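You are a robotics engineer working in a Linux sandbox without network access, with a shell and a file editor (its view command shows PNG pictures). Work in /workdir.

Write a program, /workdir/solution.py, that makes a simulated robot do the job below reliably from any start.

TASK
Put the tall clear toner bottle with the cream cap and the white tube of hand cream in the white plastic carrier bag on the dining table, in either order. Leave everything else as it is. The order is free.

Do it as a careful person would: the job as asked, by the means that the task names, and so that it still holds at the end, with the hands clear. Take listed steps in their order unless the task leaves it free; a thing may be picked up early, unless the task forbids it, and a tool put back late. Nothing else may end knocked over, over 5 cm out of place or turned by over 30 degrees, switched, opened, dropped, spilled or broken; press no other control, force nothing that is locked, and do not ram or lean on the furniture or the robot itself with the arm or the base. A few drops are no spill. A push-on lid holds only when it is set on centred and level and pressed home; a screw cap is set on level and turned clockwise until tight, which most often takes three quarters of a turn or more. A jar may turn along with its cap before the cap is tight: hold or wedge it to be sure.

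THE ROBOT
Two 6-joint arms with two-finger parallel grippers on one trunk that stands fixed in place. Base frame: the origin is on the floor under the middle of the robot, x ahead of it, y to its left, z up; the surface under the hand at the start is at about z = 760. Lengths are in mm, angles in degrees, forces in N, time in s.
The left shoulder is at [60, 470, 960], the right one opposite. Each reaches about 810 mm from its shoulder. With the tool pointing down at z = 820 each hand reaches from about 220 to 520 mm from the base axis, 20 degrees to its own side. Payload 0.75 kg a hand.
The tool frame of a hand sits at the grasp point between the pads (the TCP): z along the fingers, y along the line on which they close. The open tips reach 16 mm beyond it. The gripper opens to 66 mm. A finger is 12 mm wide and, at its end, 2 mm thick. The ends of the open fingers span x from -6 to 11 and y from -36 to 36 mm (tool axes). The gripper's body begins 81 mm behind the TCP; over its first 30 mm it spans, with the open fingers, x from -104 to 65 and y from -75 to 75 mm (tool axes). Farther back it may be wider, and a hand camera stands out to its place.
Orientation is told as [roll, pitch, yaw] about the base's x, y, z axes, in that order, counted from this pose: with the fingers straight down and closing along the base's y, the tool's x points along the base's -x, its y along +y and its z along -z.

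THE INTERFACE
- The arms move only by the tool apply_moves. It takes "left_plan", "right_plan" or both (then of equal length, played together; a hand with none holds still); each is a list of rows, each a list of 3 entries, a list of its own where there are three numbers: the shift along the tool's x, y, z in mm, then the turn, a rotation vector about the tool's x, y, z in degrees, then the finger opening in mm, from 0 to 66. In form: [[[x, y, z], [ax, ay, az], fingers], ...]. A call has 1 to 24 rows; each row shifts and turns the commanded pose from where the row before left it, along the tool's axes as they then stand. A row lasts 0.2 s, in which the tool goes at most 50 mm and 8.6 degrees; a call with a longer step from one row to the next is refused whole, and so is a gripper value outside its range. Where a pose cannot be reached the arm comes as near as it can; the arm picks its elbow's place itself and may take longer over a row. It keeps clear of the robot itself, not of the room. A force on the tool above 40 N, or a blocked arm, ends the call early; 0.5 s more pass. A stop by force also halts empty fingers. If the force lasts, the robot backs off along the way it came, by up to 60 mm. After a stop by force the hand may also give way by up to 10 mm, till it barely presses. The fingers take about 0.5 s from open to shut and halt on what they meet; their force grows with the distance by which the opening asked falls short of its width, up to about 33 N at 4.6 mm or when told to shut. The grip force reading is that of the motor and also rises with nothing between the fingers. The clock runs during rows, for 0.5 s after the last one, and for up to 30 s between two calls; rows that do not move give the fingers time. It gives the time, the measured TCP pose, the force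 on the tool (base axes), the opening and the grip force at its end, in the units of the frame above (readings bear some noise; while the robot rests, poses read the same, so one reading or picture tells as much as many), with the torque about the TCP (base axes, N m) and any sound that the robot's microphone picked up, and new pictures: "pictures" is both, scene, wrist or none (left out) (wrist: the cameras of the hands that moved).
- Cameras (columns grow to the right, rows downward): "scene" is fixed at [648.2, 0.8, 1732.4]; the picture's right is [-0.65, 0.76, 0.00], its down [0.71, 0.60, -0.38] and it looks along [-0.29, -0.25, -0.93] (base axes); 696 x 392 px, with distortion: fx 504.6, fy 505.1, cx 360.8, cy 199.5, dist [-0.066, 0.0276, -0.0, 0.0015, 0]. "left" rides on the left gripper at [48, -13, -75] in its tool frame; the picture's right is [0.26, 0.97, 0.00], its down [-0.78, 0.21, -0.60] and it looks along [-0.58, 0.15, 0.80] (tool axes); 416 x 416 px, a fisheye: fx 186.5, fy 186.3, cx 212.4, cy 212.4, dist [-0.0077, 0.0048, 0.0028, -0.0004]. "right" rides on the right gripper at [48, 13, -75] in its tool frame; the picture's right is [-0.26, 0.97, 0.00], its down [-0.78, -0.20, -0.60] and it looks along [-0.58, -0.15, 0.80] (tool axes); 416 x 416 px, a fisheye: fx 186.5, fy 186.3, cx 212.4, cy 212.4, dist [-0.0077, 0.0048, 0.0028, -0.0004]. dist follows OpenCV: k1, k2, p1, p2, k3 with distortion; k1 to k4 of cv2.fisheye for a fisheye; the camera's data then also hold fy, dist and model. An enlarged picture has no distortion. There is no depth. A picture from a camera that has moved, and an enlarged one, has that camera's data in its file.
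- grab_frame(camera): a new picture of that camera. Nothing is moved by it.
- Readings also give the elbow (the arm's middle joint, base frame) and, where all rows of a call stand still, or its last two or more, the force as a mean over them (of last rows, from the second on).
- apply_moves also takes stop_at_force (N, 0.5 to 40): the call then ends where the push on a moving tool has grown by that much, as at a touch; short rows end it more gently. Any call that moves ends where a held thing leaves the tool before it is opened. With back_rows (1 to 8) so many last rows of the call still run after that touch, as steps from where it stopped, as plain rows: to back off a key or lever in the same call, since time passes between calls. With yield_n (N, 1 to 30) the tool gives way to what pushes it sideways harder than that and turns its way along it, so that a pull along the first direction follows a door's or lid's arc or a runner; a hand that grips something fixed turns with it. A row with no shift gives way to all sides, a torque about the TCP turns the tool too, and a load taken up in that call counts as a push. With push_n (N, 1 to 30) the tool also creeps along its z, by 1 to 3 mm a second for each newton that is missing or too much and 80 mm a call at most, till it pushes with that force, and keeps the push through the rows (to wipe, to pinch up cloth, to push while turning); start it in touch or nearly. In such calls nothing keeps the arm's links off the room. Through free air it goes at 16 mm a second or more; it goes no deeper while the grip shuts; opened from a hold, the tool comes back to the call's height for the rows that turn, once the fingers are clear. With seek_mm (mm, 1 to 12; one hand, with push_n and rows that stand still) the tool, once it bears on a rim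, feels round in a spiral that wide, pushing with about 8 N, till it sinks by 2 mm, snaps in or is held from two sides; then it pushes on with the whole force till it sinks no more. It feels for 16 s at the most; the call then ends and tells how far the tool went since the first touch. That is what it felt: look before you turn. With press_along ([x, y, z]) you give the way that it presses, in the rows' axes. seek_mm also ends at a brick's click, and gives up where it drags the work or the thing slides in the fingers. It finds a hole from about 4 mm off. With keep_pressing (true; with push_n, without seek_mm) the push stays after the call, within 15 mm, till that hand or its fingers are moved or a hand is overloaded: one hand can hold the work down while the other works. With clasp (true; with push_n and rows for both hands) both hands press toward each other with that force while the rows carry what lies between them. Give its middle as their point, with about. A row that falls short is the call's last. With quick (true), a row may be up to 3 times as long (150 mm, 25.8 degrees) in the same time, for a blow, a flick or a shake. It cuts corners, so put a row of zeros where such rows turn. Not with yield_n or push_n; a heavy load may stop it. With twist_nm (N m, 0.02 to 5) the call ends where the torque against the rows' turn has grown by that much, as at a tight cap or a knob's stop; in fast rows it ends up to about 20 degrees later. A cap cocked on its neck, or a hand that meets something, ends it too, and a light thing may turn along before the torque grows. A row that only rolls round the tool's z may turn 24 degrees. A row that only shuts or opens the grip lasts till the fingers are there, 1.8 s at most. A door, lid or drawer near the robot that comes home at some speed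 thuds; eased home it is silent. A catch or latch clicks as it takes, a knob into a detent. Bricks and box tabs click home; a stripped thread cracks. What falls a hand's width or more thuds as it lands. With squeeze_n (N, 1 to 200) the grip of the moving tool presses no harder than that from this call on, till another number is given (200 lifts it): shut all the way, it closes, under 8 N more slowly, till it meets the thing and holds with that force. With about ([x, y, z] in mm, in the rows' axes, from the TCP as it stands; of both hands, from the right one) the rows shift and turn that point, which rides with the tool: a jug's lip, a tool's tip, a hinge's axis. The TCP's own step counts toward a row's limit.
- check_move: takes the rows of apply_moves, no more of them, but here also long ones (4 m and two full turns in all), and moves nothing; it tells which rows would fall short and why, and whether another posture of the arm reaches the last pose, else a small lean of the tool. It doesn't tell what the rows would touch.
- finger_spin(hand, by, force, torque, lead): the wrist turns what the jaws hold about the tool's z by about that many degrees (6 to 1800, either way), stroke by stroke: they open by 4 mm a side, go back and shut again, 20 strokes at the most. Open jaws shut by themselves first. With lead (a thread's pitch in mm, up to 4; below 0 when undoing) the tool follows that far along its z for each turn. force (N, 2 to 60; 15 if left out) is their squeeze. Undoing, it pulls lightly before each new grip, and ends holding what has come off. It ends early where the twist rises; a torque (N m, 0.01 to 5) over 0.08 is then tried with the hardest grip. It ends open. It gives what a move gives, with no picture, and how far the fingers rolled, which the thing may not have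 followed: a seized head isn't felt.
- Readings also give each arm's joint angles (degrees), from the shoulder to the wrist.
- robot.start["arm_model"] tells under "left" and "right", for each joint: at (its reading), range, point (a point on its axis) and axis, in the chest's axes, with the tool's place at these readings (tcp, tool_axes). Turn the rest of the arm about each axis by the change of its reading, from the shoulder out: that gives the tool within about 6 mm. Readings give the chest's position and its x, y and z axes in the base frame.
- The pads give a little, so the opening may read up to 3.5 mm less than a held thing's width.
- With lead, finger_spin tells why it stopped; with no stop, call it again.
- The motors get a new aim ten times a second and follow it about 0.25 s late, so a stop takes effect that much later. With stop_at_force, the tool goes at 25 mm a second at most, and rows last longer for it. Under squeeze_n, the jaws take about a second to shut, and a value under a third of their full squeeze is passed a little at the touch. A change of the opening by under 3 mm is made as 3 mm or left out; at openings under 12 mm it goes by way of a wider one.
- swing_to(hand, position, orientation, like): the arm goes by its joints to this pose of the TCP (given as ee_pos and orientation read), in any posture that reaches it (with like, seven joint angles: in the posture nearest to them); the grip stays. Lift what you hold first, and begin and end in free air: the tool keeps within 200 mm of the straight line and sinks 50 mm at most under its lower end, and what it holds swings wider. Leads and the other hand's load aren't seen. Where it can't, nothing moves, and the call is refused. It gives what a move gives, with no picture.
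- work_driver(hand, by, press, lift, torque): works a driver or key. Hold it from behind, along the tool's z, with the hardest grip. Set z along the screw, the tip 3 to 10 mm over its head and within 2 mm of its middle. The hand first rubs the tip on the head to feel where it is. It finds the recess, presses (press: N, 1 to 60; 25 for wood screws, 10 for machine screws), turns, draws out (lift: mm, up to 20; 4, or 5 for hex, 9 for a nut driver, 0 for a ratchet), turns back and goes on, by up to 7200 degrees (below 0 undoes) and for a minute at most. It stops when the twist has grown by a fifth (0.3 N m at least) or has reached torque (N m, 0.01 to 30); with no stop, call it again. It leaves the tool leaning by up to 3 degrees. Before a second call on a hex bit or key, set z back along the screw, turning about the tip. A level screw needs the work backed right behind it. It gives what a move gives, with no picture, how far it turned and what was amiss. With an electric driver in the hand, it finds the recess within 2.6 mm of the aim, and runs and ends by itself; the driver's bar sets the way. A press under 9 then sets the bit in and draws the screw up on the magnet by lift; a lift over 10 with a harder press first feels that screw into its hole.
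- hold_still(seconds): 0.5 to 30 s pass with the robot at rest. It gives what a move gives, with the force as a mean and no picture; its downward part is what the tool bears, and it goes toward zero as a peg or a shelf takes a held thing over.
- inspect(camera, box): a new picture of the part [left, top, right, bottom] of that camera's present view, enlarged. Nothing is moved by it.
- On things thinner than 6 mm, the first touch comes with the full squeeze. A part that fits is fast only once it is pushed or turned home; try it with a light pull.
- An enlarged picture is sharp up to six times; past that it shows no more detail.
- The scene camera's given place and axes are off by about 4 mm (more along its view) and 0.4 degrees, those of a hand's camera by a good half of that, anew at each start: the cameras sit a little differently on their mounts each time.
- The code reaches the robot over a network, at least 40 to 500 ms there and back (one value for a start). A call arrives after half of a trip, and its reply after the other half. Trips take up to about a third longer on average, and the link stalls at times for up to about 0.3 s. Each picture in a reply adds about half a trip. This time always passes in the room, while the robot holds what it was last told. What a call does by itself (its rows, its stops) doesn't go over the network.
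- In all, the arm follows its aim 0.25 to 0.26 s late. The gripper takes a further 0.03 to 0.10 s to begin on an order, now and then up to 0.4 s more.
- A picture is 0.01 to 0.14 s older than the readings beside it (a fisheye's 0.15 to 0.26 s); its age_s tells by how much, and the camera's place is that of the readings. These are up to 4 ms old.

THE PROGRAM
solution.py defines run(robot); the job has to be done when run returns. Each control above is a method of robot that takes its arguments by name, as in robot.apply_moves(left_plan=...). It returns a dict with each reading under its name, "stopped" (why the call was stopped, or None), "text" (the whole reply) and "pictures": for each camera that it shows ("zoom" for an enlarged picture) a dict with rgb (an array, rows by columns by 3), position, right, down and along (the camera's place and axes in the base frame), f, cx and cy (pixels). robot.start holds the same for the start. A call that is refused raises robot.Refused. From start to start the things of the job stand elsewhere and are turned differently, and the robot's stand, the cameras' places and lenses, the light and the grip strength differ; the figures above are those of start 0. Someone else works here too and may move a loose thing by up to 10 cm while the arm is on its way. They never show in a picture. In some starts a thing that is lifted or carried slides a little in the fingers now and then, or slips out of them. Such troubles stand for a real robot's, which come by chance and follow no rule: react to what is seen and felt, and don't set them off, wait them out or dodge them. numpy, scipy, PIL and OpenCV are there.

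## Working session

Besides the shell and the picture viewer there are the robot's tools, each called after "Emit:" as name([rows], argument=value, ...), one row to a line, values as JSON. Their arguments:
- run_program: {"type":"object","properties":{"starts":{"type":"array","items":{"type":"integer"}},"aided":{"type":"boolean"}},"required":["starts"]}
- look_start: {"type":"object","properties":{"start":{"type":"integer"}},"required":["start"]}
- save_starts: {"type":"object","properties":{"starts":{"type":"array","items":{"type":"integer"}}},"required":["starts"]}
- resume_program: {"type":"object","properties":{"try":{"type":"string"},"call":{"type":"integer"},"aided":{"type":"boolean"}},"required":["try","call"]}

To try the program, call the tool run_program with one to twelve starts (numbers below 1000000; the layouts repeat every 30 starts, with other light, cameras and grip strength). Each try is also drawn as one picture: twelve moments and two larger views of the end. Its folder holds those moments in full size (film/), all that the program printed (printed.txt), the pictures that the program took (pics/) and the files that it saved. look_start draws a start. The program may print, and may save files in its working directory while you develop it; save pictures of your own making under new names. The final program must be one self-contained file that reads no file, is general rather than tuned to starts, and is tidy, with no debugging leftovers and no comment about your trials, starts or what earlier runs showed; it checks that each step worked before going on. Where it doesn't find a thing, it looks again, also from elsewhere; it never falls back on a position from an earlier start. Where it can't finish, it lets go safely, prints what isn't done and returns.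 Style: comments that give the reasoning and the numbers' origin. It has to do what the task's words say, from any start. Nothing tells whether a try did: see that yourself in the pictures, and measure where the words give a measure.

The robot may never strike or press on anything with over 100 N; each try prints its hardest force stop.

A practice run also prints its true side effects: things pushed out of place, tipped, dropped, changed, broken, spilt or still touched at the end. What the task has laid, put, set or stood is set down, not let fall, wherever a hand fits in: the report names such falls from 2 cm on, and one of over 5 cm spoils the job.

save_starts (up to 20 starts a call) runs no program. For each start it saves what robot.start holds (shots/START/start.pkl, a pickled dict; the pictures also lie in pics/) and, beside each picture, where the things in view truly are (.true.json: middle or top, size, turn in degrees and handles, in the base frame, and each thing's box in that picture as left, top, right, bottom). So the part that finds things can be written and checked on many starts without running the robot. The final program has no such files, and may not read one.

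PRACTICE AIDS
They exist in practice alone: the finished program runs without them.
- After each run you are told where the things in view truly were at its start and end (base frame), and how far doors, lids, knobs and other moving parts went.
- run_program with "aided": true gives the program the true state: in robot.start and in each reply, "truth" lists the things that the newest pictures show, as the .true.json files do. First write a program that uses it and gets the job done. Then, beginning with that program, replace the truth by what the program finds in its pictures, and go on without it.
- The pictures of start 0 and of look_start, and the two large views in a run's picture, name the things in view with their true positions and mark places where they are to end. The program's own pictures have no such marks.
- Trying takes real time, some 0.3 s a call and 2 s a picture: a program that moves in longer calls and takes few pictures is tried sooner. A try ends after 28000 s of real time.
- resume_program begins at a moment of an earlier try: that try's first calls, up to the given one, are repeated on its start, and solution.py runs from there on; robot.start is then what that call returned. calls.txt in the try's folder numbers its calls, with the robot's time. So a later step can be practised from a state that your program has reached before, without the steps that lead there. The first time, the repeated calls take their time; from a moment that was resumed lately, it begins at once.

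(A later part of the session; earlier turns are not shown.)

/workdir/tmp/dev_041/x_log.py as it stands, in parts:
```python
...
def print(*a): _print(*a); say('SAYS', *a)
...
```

View /workdir/tmp/ends.png

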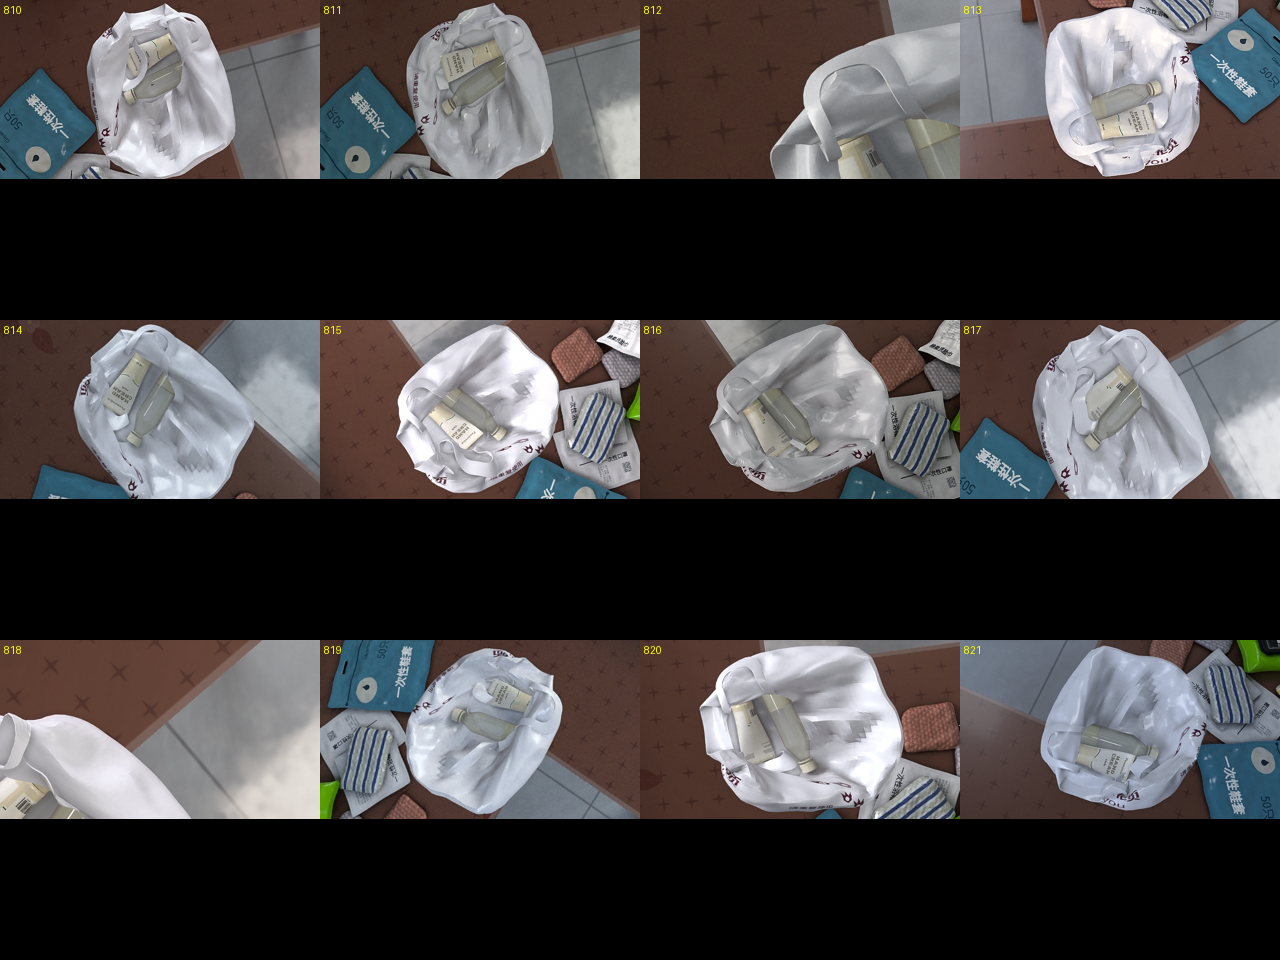

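View /workdir/runs/043_start810/film.png

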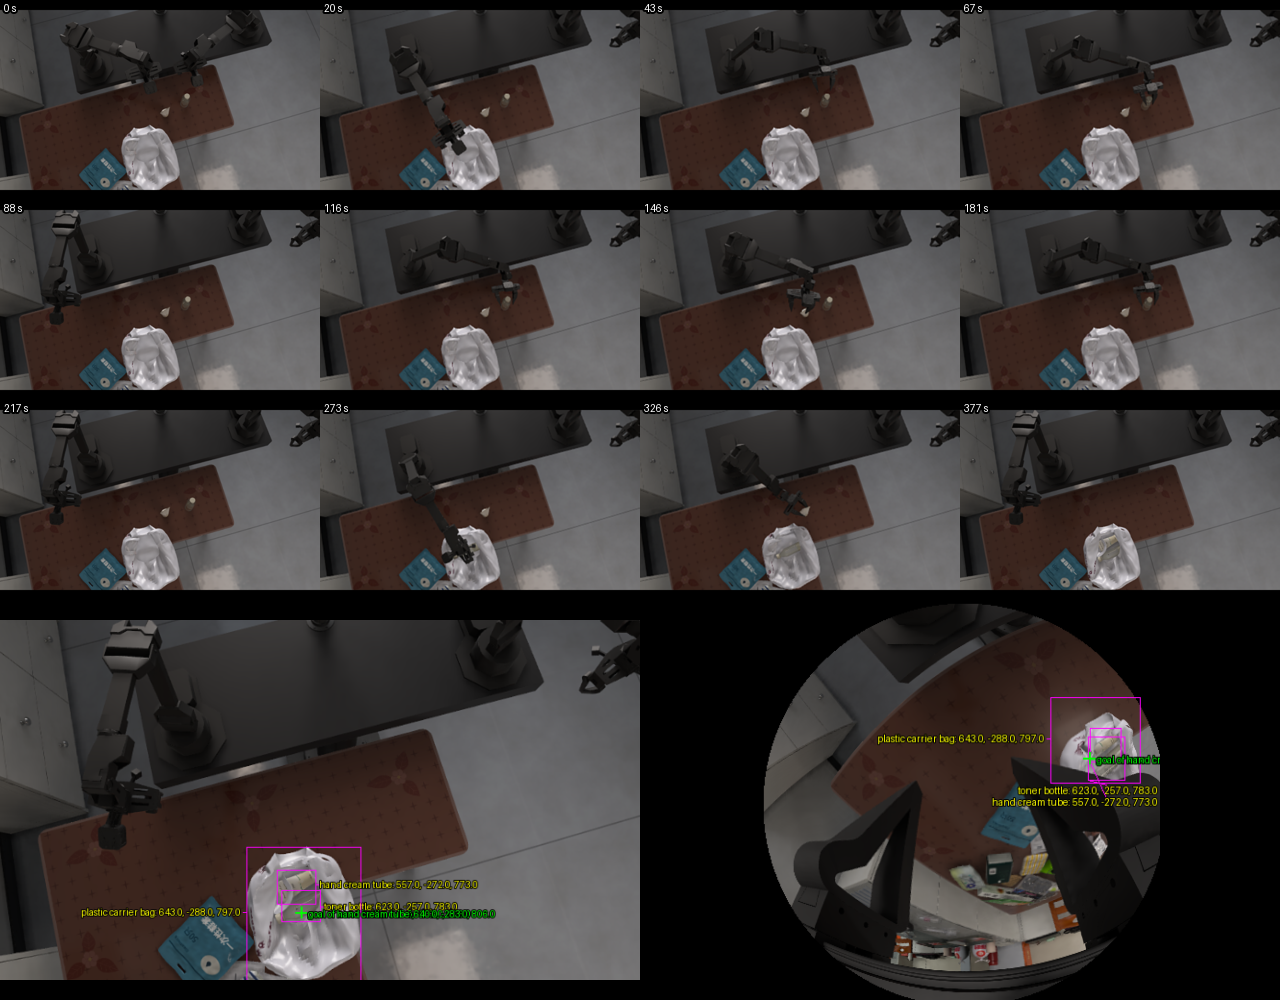

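```bash
cd /workdir && cat > tmp/ends.py <<'E'
import sys,glob,json,numpy as np
from PIL import Image,ImageDraw
runs=sorted(sum([glob.glob(f'/workdir/runs/{p}_start*') for p in sys.argv[1:]],[]))
W,H=420,240; out=Image.new('RGB',(W*3,H*((len(runs)+2)//3)))
num=lambda f:int(f.split('/')[-1].split('_')[0])
for i,r in enumerate(runs):
    last=max(map(num,glob.glob(r+'/pics/*scene*.png')))
    z=[f for f in glob.glob(r+'/pics/*zoom*.png') if num(f)>last]
    # the widest enlarged picture after the last whole scene picture
    f=min(z,key=lambda f:json.load(open(f[:-4]+'.json'))['f']) if z else sorted(glob.glob(r+'/film/*'))[-1]
    im=Image.open(f).convert('RGB'); im.thumbnail((W,H)); out.paste(im,(W*(i%3),H*(i//3))); ImageDraw.Draw(out).text((W*(i%3)+4,H*(i//3)+4),r.split('start')[-1],fill=(255,255,0))
out.save('/workdir/tmp/ends.png')
E
ls runs/043_start812/pics | tail -12; python3 tmp/ends.py 043
```

```text
158_zoom.json
158_zoom.png
159_zoom.json
159_zoom.png
160_zoom.json
160_zoom.png
161_zoom.json
161_zoom.png
162_zoom.json
162_zoom.png
163_zoom.json
163_zoom.png
```

View /workdir/tmp/ends.png

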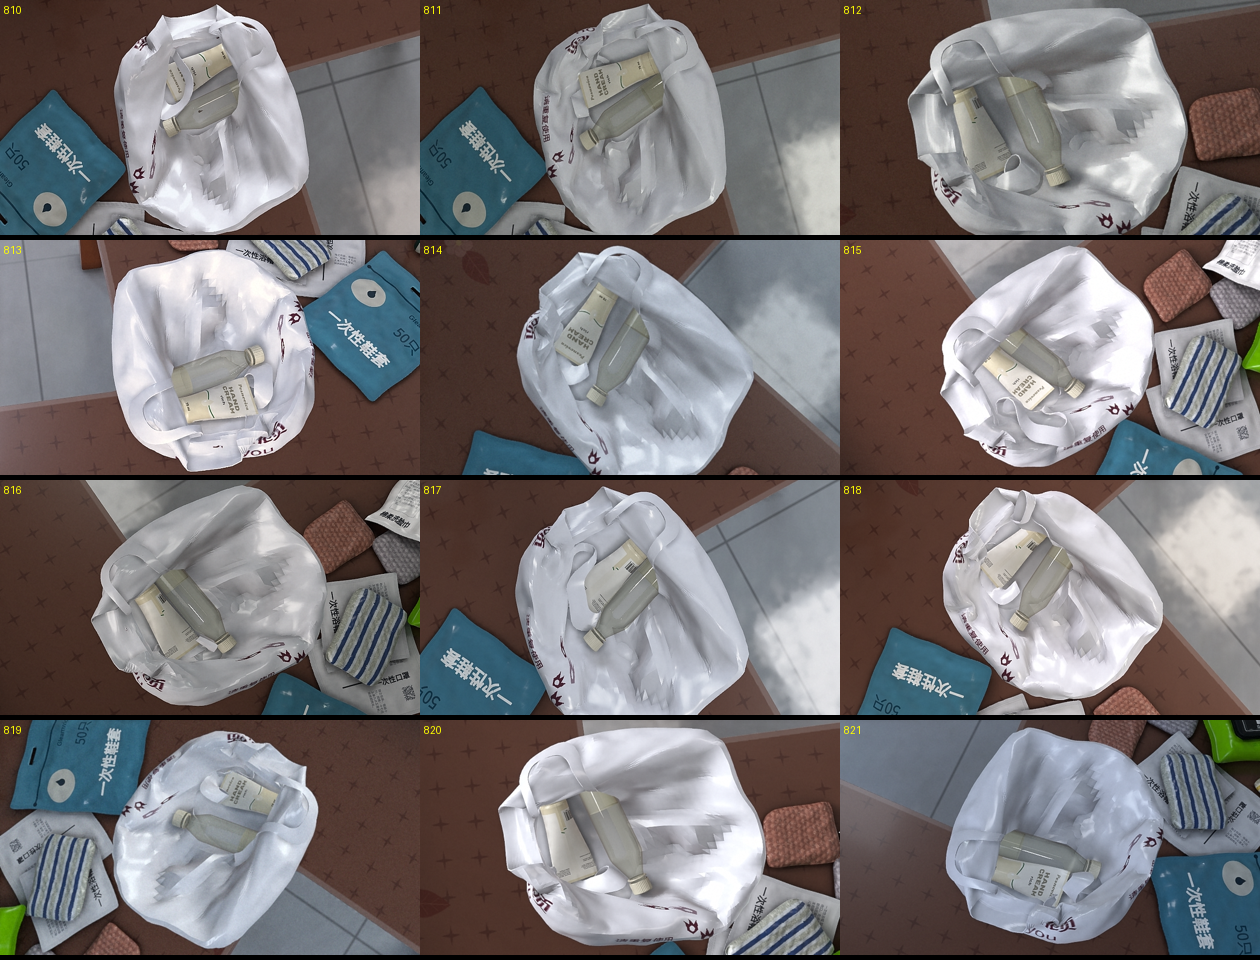

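Emit:
run_program(starts=[822,823,824,825,826,827,828,829,830])

```text
start 822: the program ran to its end; ended at 216 s after 152 calls; force stops 0; side effects: none; picture: runs/044_start822/film.png
truly, at the start (base frame, mm): toner bottle middle [383.0, 131.0, 859.0], turned -173.0 degrees; plastic carrier bag middle [644.0, -247.0, 806.0]; hand cream tube middle [515.0, 217.0, 830.0], turned 109.0 degrees; toner bottle cap middle [383.0, 131.0, 953.0], turned -173.0 degrees
truly, at the end (base frame, mm): toner bottle middle [626.0, -211.0, 784.0], turned 10.0 degrees; plastic carrier bag middle [640.0, -238.0, 795.0]; hand cream tube middle [552.0, -224.0, 773.0], turned 13.0 degrees
truly, parts that move: wipe pack lid turns from 0 (shut) to 160 (open) degrees: -0 at the start, -0 to -0 on the way, -0 at the end
The toner bottle is in the bag.
The hand cream tube is in the bag.

start 823: the program ran to its end; ended at 219 s after 143 calls; force stops 0; side effects: none; picture: runs/044_start823/film.png
truly, at the start (base frame, mm): toner bottle middle [473.0, 78.0, 859.0], turned 99.0 degrees; plastic carrier bag middle [694.0, -247.0, 806.0]; hand cream tube middle [519.0, 199.0, 830.0], turned -147.0 degrees; toner bottle cap middle [473.0, 78.0, 953.0], turned 100.0 degrees
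truly, at the end (base frame, mm): toner bottle middle [673.0, -219.0, 784.0], turned 13.0 degrees; plastic carrier bag middle [679.0, -249.0, 796.0]; hand cream tube middle [614.0, -242.0, 773.0], turned 7.0 degrees
truly, parts that move: wipe pack lid turns from 0 (shut) to 160 (open) degrees: -0 at the start, -0 to -0 on the way, -0 at the end
The toner bottle is in the bag.
The hand cream tube is in the bag.

start 824: the program ran to its end; ended at 171 s after 100 calls; force stops 0; side effects: none; picture: runs/044_start824/film.png
truly, at the start (base frame, mm): toner bottle middle [414.0, 25.0, 859.0], turned 16.0 degrees; plastic carrier bag middle [644.0, -247.0, 806.0]; hand cream tube middle [441.0, 116.0, 830.0], turned 11.0 degrees; toner bottle cap middle [414.0, 25.0, 953.0], turned 16.0 degrees
truly, at the end (base frame, mm): toner bottle middle [612.0, -218.0, 784.0], turned -167.0 degrees; plastic carrier bag middle [627.0, -239.0, 793.0]; hand cream tube middle [552.0, -229.0, 774.0], turned -176.0 degrees
truly, parts that move: wipe pack lid turns from 0 (shut) to 160 (open) degrees: -0 at the start, -0 to -0 on the way, -0 at the end
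The toner bottle is in the bag.
The hand cream tube is in the bag.

start 825: the program ran to its end; ended at 135 s after 91 calls; force stops 0; side effects: none; picture: runs/044_start825/film.png
truly, at the start (base frame, mm): toner bottle middle [257.0, 74.0, 859.0], turned -86.0 degrees; plastic carrier bag middle [644.0, -247.0, 806.0]; hand cream tube middle [332.0, 97.0, 830.0], turned -71.0 degrees; toner bottle cap middle [257.0, 74.0, 953.0], turned -86.0 degrees
truly, at the end (base frame, mm): toner bottle middle [619.0, -220.0, 784.0], turned -165.0 degrees; plastic carrier bag middle [632.0, -252.0, 798.0]; hand cream tube middle [548.0, -245.0, 773.0], turned -160.0 degrees
truly, parts that move: wipe pack lid turns from 0 (shut) to 160 (open) degrees: -0 at the start, -0 to -0 on the way, -0 at the end
The toner bottle is in the bag.
The hand cream tube is in the bag.

start 826: the program ran to its end; ended at 205 s after 137 calls; force stops 0; side effects: none; picture: runs/044_start826/film.png
truly, at the start (base frame, mm): toner bottle middle [396.0, 98.0, 859.0], turned -166.0 degrees; plastic carrier bag middle [644.0, -247.0, 806.0]; hand cream tube middle [544.0, 137.0, 830.0], turned -53.0 degrees; toner bottle cap middle [396.0, 98.0, 953.0], turned -166.0 degrees
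truly, at the end (base frame, mm): toner bottle middle [636.0, -196.0, 784.0], turned 13.0 degrees; plastic carrier bag middle [654.0, -224.0, 798.0]; hand cream tube middle [576.0, -215.0, 773.0], turned -165.0 degrees
truly, parts that move: wipe pack lid turns from 0 (shut) to 160 (open) degrees: -0 at the start, -0 to -0 on the way, -0 at the end
The toner bottle is in the bag.
The hand cream tube is in the bag.

start 827: the program ran to its end; ended at 140 s after 98 calls; force stops 0; side effects: none; picture: runs/044_start827/film.png
truly, at the start (base frame, mm): toner bottle middle [219.0, 11.0, 859.0], turned -85.0 degrees; plastic carrier bag middle [644.0, -298.0, 806.0]; hand cream tube middle [532.0, 81.0, 830.0], turned -93.0 degrees; toner bottle cap middle [219.0, 11.0, 953.0], turned -85.0 degrees
truly, at the end (base frame, mm): toner bottle middle [629.0, -262.0, 784.0], turned -164.0 degrees; plastic carrier bag middle [643.0, -287.0, 797.0]; hand cream tube middle [555.0, -275.0, 773.0], turned -166.0 degrees
truly, parts that move: wipe pack lid turns from 0 (shut) to 160 (open) degrees: -0 at the start, -0 to -0 on the way, -0 at the end
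The toner bottle is in the bag.
The hand cream tube is in the bag.

start 828: the program ran to its end; ended at 245 s after 145 calls; force stops 0; side effects: none; picture: runs/044_start828/film.png
truly, at the start (base frame, mm): toner bottle middle [262.0, 100.0, 859.0], turned 168.0 degrees; plastic carrier bag middle [644.0, -198.0, 806.0]; hand cream tube middle [521.0, 278.0, 830.0], turned -112.0 degrees; toner bottle cap middle [262.0, 100.0, 953.0], turned 168.0 degrees
truly, at the end (base frame, mm): toner bottle middle [622.0, -163.0, 783.0], turned 8.0 degrees; plastic carrier bag middle [640.0, -188.0, 798.0]; hand cream tube middle [576.0, -177.0, 774.0], turned 2.0 degrees
truly, parts that move: wipe pack lid turns from 0 (shut) to 160 (open) degrees: -0 at the start, -0 to -0 on the way, -0 at the end
The toner bottle is in the bag.
The hand cream tube is in the bag.

start 829: the program ran to its end; ended at 138 s after 95 calls; force stops 0; side effects: none; picture: runs/044_start829/film.png
truly, at the start (base frame, mm): toner bottle middle [341.0, -7.0, 859.0], turned 159.0 degrees; plastic carrier bag middle [644.0, -247.0, 806.0]; hand cream tube middle [545.0, 3.0, 830.0], turned -23.0 degrees; toner bottle cap middle [341.0, -7.0, 953.0], turned 159.0 degrees
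truly, at the end (base frame, mm): toner bottle middle [623.0, -216.0, 783.0], turned 14.0 degrees; plastic carrier bag middle [635.0, -244.0, 796.0]; hand cream tube middle [564.0, -221.0, 773.0], turned -180.0 degrees
truly, parts that move: wipe pack lid turns from 0 (shut) to 160 (open) degrees: -0 at the start, -0 to -0 on the way, -0 at the end
The toner bottle is in the bag.
The hand cream tube is in the bag.

start 830: the program ran to its end; ended at 388 s after 240 calls; force stops 0; side effects: none; picture: runs/044_start830/film.png
truly, at the start (base frame, mm): toner bottle middle [389.0, 298.0, 859.0], turned 148.0 degrees; plastic carrier bag middle [644.0, -197.0, 806.0]; hand cream tube middle [527.0, 289.0, 830.0], turned -144.0 degrees; toner bottle cap middle [389.0, 298.0, 953.0], turned 149.0 degrees
truly, at the end (base frame, mm): toner bottle middle [619.0, -171.0, 783.0], turned -171.0 degrees; plastic carrier bag middle [629.0, -193.0, 797.0]; hand cream tube middle [571.0, -185.0, 779.0], turned 11.0 degrees
truly, parts that move: wipe pack lid turns from 0 (shut) to 160 (open) degrees: -0 at the start, -0 to -0 on the way, -0 at the end
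Interrupted, because the toner bottle has slipped in the fingers.
The toner bottle is in the bag.
The hand cream tube is in the bag.
```

Emit:
run_program(starts=[831,832,833,834,835,836,837,838,839])

```text
start 831: the program ran to its end; ended at 230 s after 155 calls; force stops 0; side effects: none; picture: runs/045_start831/film.png
truly, at the start (base frame, mm): toner bottle middle [356.0, 122.0, 859.0], turned -34.0 degrees; plastic carrier bag middle [644.0, -247.0, 806.0]; hand cream tube middle [345.0, 227.0, 830.0], turned -71.0 degrees; toner bottle cap middle [356.0, 122.0, 953.0], turned -34.0 degrees
truly, at the end (base frame, mm): toner bottle middle [620.0, -211.0, 783.0], turned -164.0 degrees; plastic carrier bag middle [638.0, -238.0, 796.0]; hand cream tube middle [573.0, -218.0, 773.0], turned -168.0 degrees
truly, parts that move: wipe pack lid turns from 0 (shut) to 160 (open) degrees: -0 at the start, -0 to -0 on the way, -0 at the end
The toner bottle is in the bag.
The hand cream tube is in the bag.

start 832: the program ran to its end; ended at 202 s after 140 calls; force stops 0; side effects: none; picture: runs/045_start832/film.png
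truly, at the start (base frame, mm): toner bottle middle [418.0, 102.0, 859.0], turned -128.0 degrees; plastic carrier bag middle [644.0, -247.0, 806.0]; hand cream tube middle [585.0, 80.0, 830.0], turned -91.0 degrees; toner bottle cap middle [418.0, 102.0, 953.0], turned -128.0 degrees
truly, at the end (base frame, mm): toner bottle middle [613.0, -214.0, 784.0], turned 16.0 degrees; plastic carrier bag middle [630.0, -247.0, 793.0]; hand cream tube middle [533.0, -230.0, 773.0], turned -171.0 degrees
truly, parts that move: wipe pack lid turns from 0 (shut) to 160 (open) degrees: -0 at the start, -0 to -0 on the way, -0 at the end
The toner bottle is in the bag.
The hand cream tube is in the bag.

start 833: the program ran to its end; ended at 163 s after 94 calls; force stops 0; side effects: none; picture: runs/045_start833/film.png
truly, at the start (base frame, mm): toner bottle middle [398.0, 128.0, 859.0], turned 178.0 degrees; plastic carrier bag middle [644.0, -298.0, 806.0]; hand cream tube middle [475.0, -47.0, 830.0], turned 97.0 degrees; toner bottle cap middle [398.0, 128.0, 953.0], turned 178.0 degrees
truly, at the end (base frame, mm): toner bottle middle [629.0, -270.0, 784.0], turned 17.0 degrees; plastic carrier bag middle [639.0, -298.0, 797.0]; hand cream tube middle [554.0, -286.0, 773.0], turned 19.0 degrees
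truly, parts that move: wipe pack lid turns from 0 (shut) to 160 (open) degrees: -0 at the start, -0 to -0 on the way, -0 at the end
The toner bottle is in the bag.
The hand cream tube is in the bag.

start 834: the program ran to its end; ended at 158 s after 105 calls; force stops 0; side effects: none; picture: runs/045_start834/film.png
truly, at the start (base frame, mm): toner bottle middle [306.0, -112.0, 859.0], turned -155.0 degrees; plastic carrier bag middle [644.0, -248.0, 806.0]; hand cream tube middle [474.0, 38.0, 830.0], turned -179.0 degrees; toner bottle cap middle [306.0, -112.0, 953.0], turned -155.0 degrees
truly, at the end (base frame, mm): toner bottle middle [623.0, -213.0, 784.0], turned 13.0 degrees; plastic carrier bag middle [632.0, -236.0, 794.0]; hand cream tube middle [561.0, -229.0, 773.0], turned 2.0 degrees
truly, parts that move: wipe pack lid turns from 0 (shut) to 160 (open) degrees: -0 at the start, -0 to -0 on the way, -0 at the end
The toner bottle is in the bag.
The hand cream tube is in the bag.

start 835: the program ran to its end; ended at 199 s after 139 calls; force stops 0; side effects: none; picture: runs/045_start835/film.png
truly, at the start (base frame, mm): toner bottle middle [257.0, 119.0, 859.0], turned 179.0 degrees; plastic carrier bag middle [644.0, -197.0, 806.0]; hand cream tube middle [445.0, 1.0, 830.0], turned -4.0 degrees; toner bottle cap middle [257.0, 119.0, 953.0], turned 180.0 degrees
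truly, at the end (base frame, mm): toner bottle middle [625.0, -168.0, 784.0], turned 16.0 degrees; plastic carrier bag middle [633.0, -192.0, 796.0]; hand cream tube middle [568.0, -187.0, 773.0], turned -175.0 degrees
truly, parts that move: wipe pack lid turns from 0 (shut) to 160 (open) degrees: -0 at the start, -0 to -0 on the way, -0 at the end
Interrupted, because the toner bottle has slipped in the fingers.
The toner bottle is in the bag.
The hand cream tube is in the bag.

start 836: the program ran to its end; ended at 161 s after 111 calls; force stops 0; side effects: none; picture: runs/045_start836/film.png
truly, at the start (base frame, mm): toner bottle middle [237.0, -47.0, 859.0], turned -92.0 degrees; plastic carrier bag middle [644.0, -248.0, 806.0]; hand cream tube middle [499.0, 11.0, 830.0], turned -100.0 degrees; toner bottle cap middle [237.0, -47.0, 953.0], turned -92.0 degrees
truly, at the end (base frame, mm): toner bottle middle [626.0, -218.0, 784.0], turned 12.0 degrees; plastic carrier bag middle [637.0, -230.0, 793.0]; hand cream tube middle [553.0, -237.0, 774.0], turned -165.0 degrees
truly, parts that move: wipe pack lid turns from 0 (shut) to 160 (open) degrees: -0 at the start, -0 to -0 on the way, -0 at the end
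The toner bottle is in the bag.
The hand cream tube is in the bag.

start 837: the program ran to its end; ended at 145 s after 95 calls; force stops 0; side effects: none; picture: runs/045_start837/film.png
truly, at the start (base frame, mm): toner bottle middle [367.0, 43.0, 859.0], turned -24.0 degrees; plastic carrier bag middle [644.0, -297.0, 806.0]; hand cream tube middle [351.0, 198.0, 830.0], turned -25.0 degrees; toner bottle cap middle [367.0, 43.0, 953.0], turned -24.0 degrees
truly, at the end (base frame, mm): toner bottle middle [633.0, -258.0, 783.0], turned -163.0 degrees; plastic carrier bag middle [642.0, -289.0, 797.0]; hand cream tube middle [567.0, -280.0, 773.0], turned -167.0 degrees
truly, parts that move: wipe pack lid turns from 0 (shut) to 160 (open) degrees: -0 at the start, -0 to -0 on the way, -0 at the end
The toner bottle is in the bag.
The hand cream tube is in the bag.

start 838: the program ran to its end; ended at 145 s after 94 calls; force stops 0; side effects: none; picture: runs/045_start838/film.png
truly, at the start (base frame, mm): toner bottle middle [298.0, 20.0, 859.0], turned 70.0 degrees; plastic carrier bag middle [644.0, -197.0, 806.0]; hand cream tube middle [448.0, 119.0, 830.0], turned -143.0 degrees; toner bottle cap middle [298.0, 20.0, 953.0], turned 70.0 degrees
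truly, at the end (base frame, mm): toner bottle middle [627.0, -168.0, 784.0], turned -169.0 degrees; plastic carrier bag middle [637.0, -195.0, 798.0]; hand cream tube middle [581.0, -183.0, 774.0], turned 7.0 degrees
truly, parts that move: wipe pack lid turns from 0 (shut) to 160 (open) degrees: -0 at the start, -0 to -0 on the way, -0 at the end
The toner bottle is in the bag.
The hand cream tube is in the bag.

start 839: the program ran to its end; ended at 163 s after 97 calls; force stops 0; side effects: none; picture: runs/045_start839/film.png
truly, at the start (base frame, mm): toner bottle middle [333.0, -114.0, 859.0], turned 151.0 degrees; plastic carrier bag middle [644.0, -247.0, 806.0]; hand cream tube middle [513.0, 66.0, 830.0], turned 93.0 degrees; toner bottle cap middle [333.0, -114.0, 953.0], turned 151.0 degrees
truly, at the end (base frame, mm): toner bottle middle [625.0, -215.0, 783.0], turned 20.0 degrees; plastic carrier bag middle [644.0, -242.0, 795.0]; hand cream tube middle [557.0, -240.0, 773.0], turned 20.0 degrees
truly, parts that move: wipe pack lid turns from 0 (shut) to 160 (open) degrees: -0 at the start, -0 to -0 on the way, -0 at the end
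The toner bottle is in the bag.
The hand cream tube is in the bag.
```

```bash
cd /workdir && python3 tmp/ends.py 044 && cp tmp/ends.png tmp/ends44.png && python3 tmp/ends.py 045 && cmp solution.py tmp/solution_043.py && echo same; grep -n -i -E "trial|start [0-9]|debug|earlier run|TODO|open\(|pickle|truth" solution.py; awk 'length>110' solution.py | wc -l; python3 -m pyflakes solution.py 2>&1 | head; cat runs/04[345]_start*/printed.txt | sort | uniq -c; grep -l "slipped" runs/04[345]_start*/printed.txt | wc -l; grep -il "thud" runs/04[345]_start*/calls.txt | wc -l
```

```text
same
0
python3.13: No module named pyflakes
      2 Interrupted, because the hand cream tube has slipped in the fingers.
      8 Interrupted, because the toner bottle has slipped in the fingers.
     30 The hand cream tube is in the bag.
     30 The toner bottle is in the bag.
8
0
```

View /workdir/tmp/ends44.png

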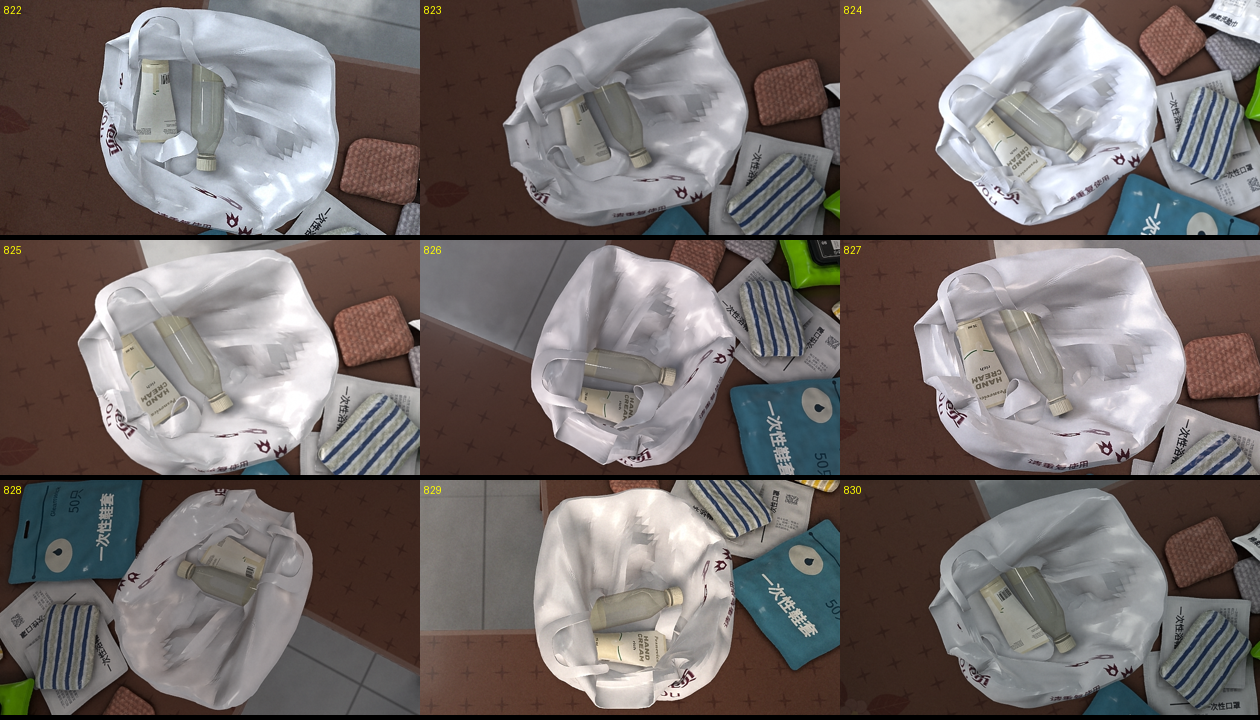

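View /workdir/tmp/ends.png

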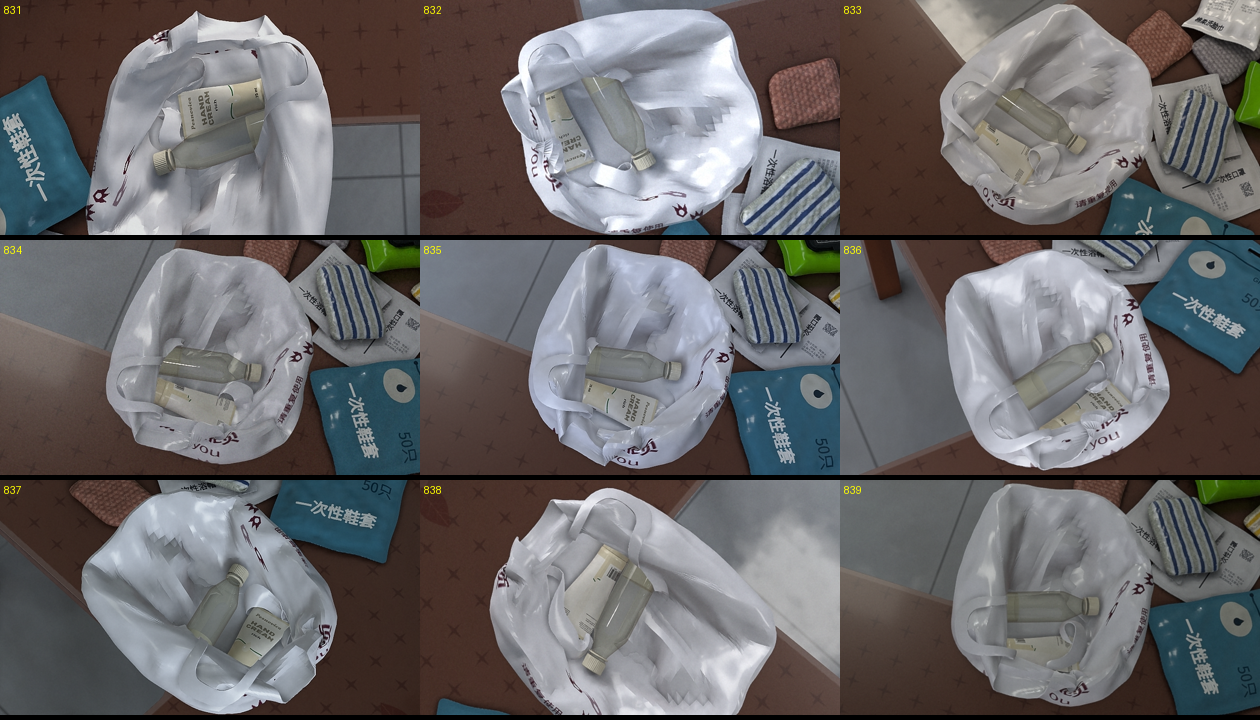

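```bash
cd /workdir && python3 - <<'E'
import ast,re
src=open('solution.py').read(); t=ast.parse(src)
names=set()
for n in ast.walk(t):
    if isinstance(n,(ast.FunctionDef,ast.ClassDef)): names.add(n.name)
    if isinstance(n,ast.alias): names.add(n.asname or n.name)
    if isinstance(n,ast.Name) and isinstance(n.ctx,ast.Store): names.add(n.id)
    if isinstance(n,ast.Attribute) and isinstance(n.ctx,ast.Store): names.add(n.attr)
used={n.id for n in ast.walk(t) if isinstance(n,ast.Name) and isinstance(n.ctx,ast.Load)}|{n.attr for n in ast.walk(t) if isinstance(n,ast.Attribute) and isinstance(n.ctx,ast.Load)}
print('unused',sorted(names-used))
E
head -c 900 runs/044_start830/calls.txt; echo; grep -n squeeze runs/044_start830/calls.txt | cut -c1-250; cat runs/044_start830/pics/$(ls runs/044_start830/pics | grep scene.json | head -2 | tail -1) | head -c 700
```

```text
unused ['_', 'run']
1 2.9 s apply_moves
2 3.9 s apply_moves
3 7.0 s apply_moves
4 9.8 s apply_moves
5 10.1 s grab_frame
6 14.5 s inspect
7 15.7 s inspect
8 19.5 s apply_moves
9 20.7 s apply_moves
10 21.0 s inspect
11 21.7 s grab_frame
12 22.4 s inspect
13 26.0 s apply_moves
14 28.9 s apply_moves
15 32.1 s apply_moves
16 35.0 s apply_moves
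17 36.4 s apply_moves
18 36.7 s inspect
19 37.5 s grab_frame
20 39.3 s apply_moves
21 40.3 s apply_moves
22 40.6 s grab_frame
23 42.2 s apply_moves
24 42.5 s grab_frame
25 44.4 s apply_moves
26 46.0 s apply_moves
27 47.4 s apply_moves
28 47.7 s grab_frame
29 52.6 s apply_moves
30 55.6 s apply_moves
31 60.0 s apply_moves
32 62.1 s apply_moves
33 62.4 s grab_frame
34 64.9 s apply_moves
35 66.0 s apply_moves
36 67.6 s apply_moves
37 68.6 s apply_moves
38 69.6 s apply_moves
39 70.6 s apply_moves
40 71.6 s apply_moves
41 72.6 s apply_moves
42 73.6 s apply_moves
43 75.2 s apply_
{"position": [387.4, -93.9, 1824.9], "right": [0.9329, -0.3602, 0.0], "down": [-0.3562, -0.9224, -0.1495], "along": [0.0538, 0.1394, -0.9888], "f": 387.9, "cx": 360.8, "cy": 199.5, "fy": 388.3, "dist": [-0.066, 0.0276, -0.0, 0.0015, 0], "model": "radial", "age_s": 0.113}
```

View /workdir/runs/044_start830/film.png

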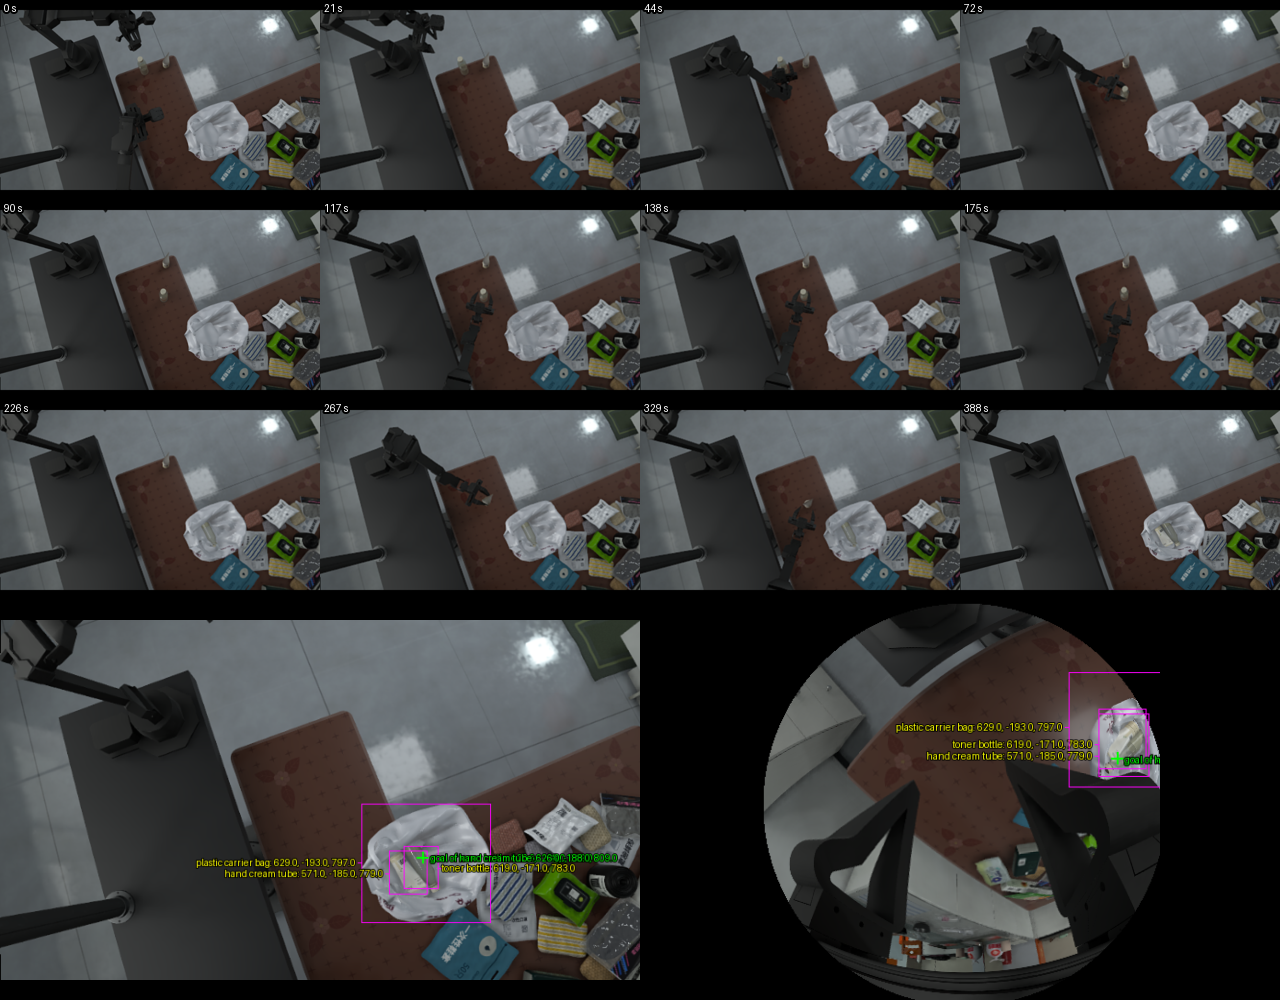

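```bash
cd /workdir && python3 - <<'E'
import glob,json,numpy as np
from PIL import Image,ImageDraw
num=lambda f:int(f.split('/')[-1].split('_')[0])
tiles=[]
for r in sorted(glob.glob('runs/04[345]_start*')):
    fs=sorted(glob.glob(r+'/pics/*scene*.png'),key=num)
    fs=[f for f in fs if num(f)>1]
    for f in fs[:-1]:
        j=json.load(open(f[:-4]+'.json')); A=np.array([j['right'],j['down'],j['along']])
        p=A@(np.array([400,60,820])-j['position']); u,v=j['f']*p[0]/p[2]+j['cx'],j['f']*p[1]/p[2]+j['cy']; h=270*j['f']/p[2]
        im=Image.open(f).convert('RGB').crop((int(u-h),int(v-h),int(u+h),int(v+h))).resize((200,200),Image.LANCZOS).point(lambda x:min(255,int(x*1.35)))
        ImageDraw.Draw(im).text((3,3),r[-3:]+':'+str(num(f)),fill=(255,255,0)); tiles.append(im)
print(len(tiles))
for k in range(2):
    part=tiles[k*30:(k+1)*30] if k==0 else tiles[30:]
    out=Image.new('RGB',(1200,200*((len(part)+5)//6)))
    for i,im in enumerate(part): out.paste(im,(200*(i%6),200*(i//6)))
    out.save(f'tmp/between{k}.png')
E
```

```text
80
```

View /workdir/tmp/between0.png

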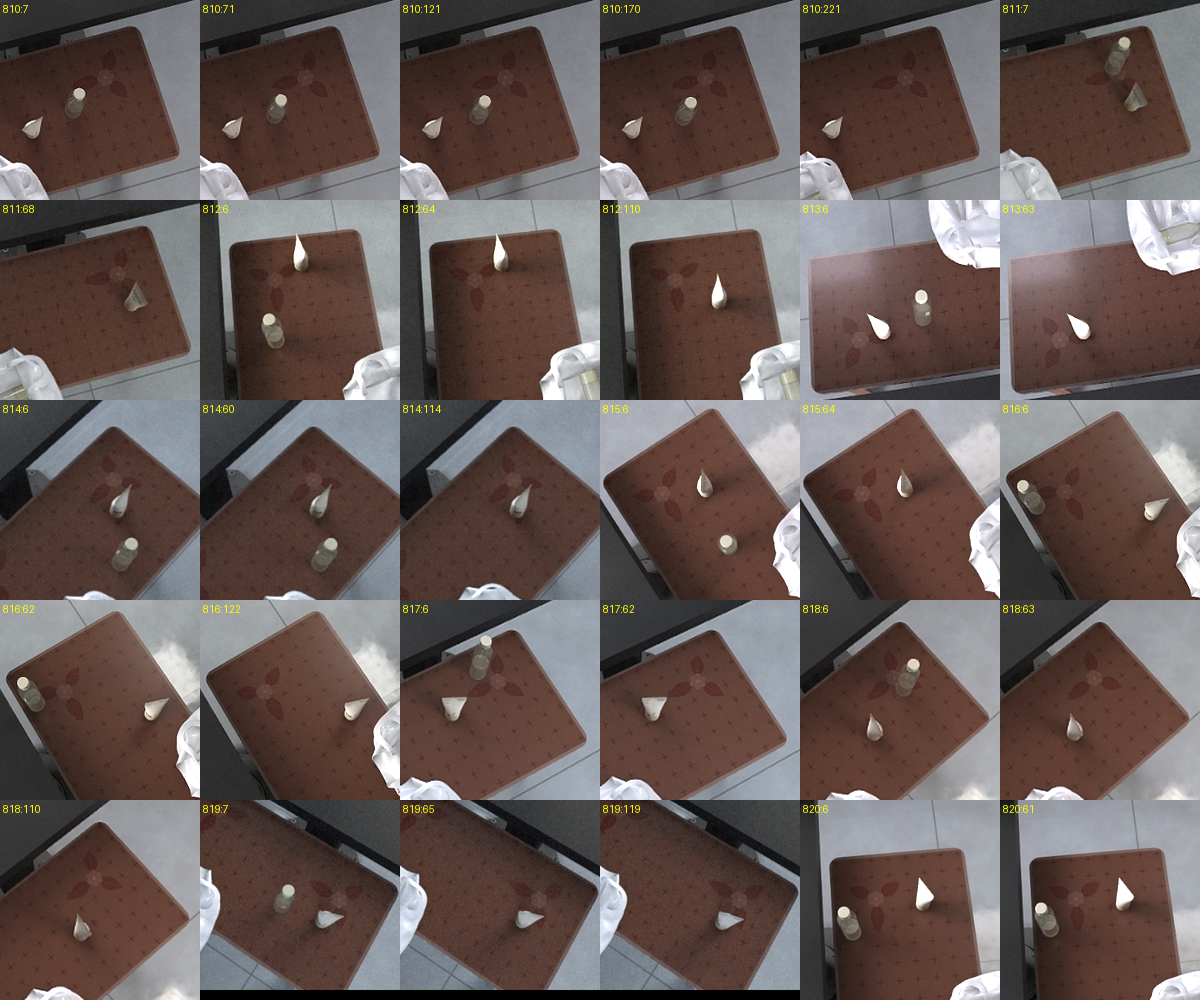

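View /workdir/tmp/between1.png

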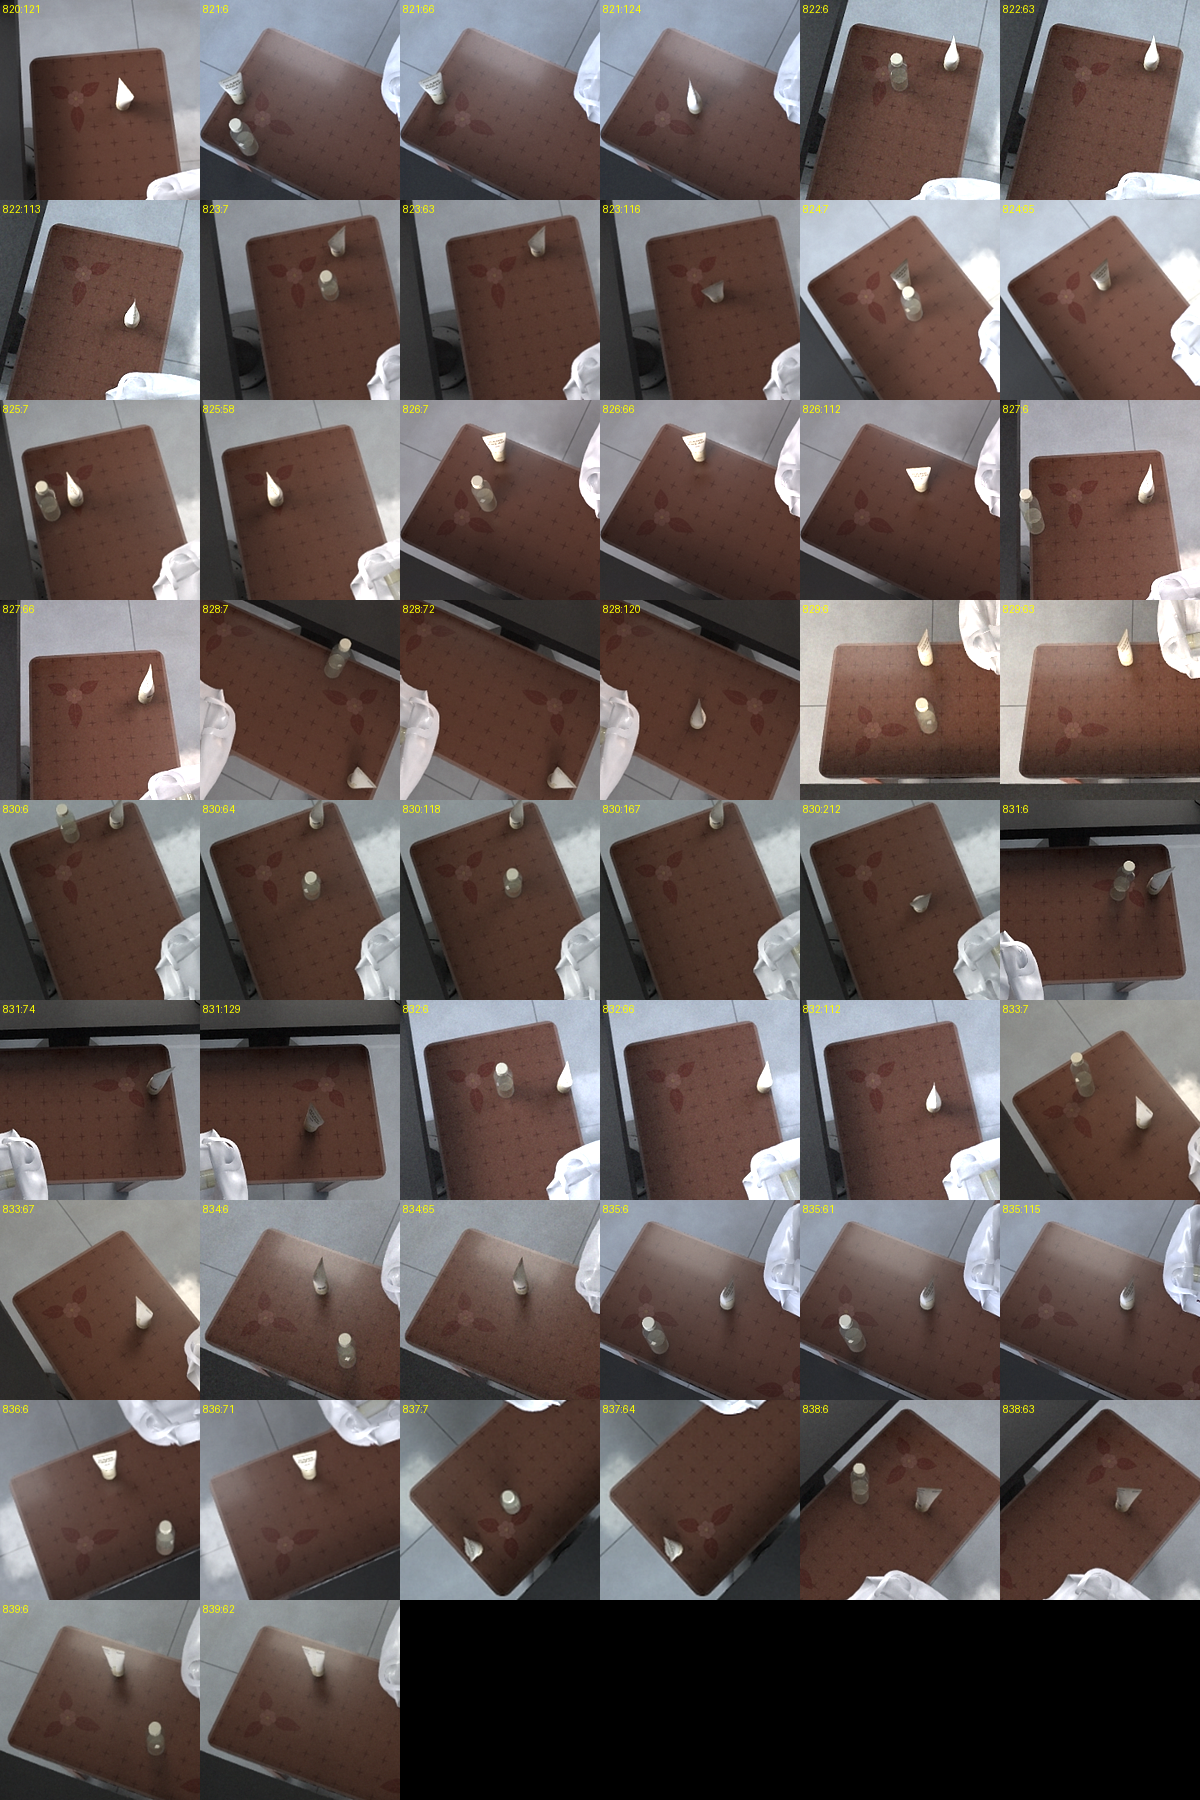

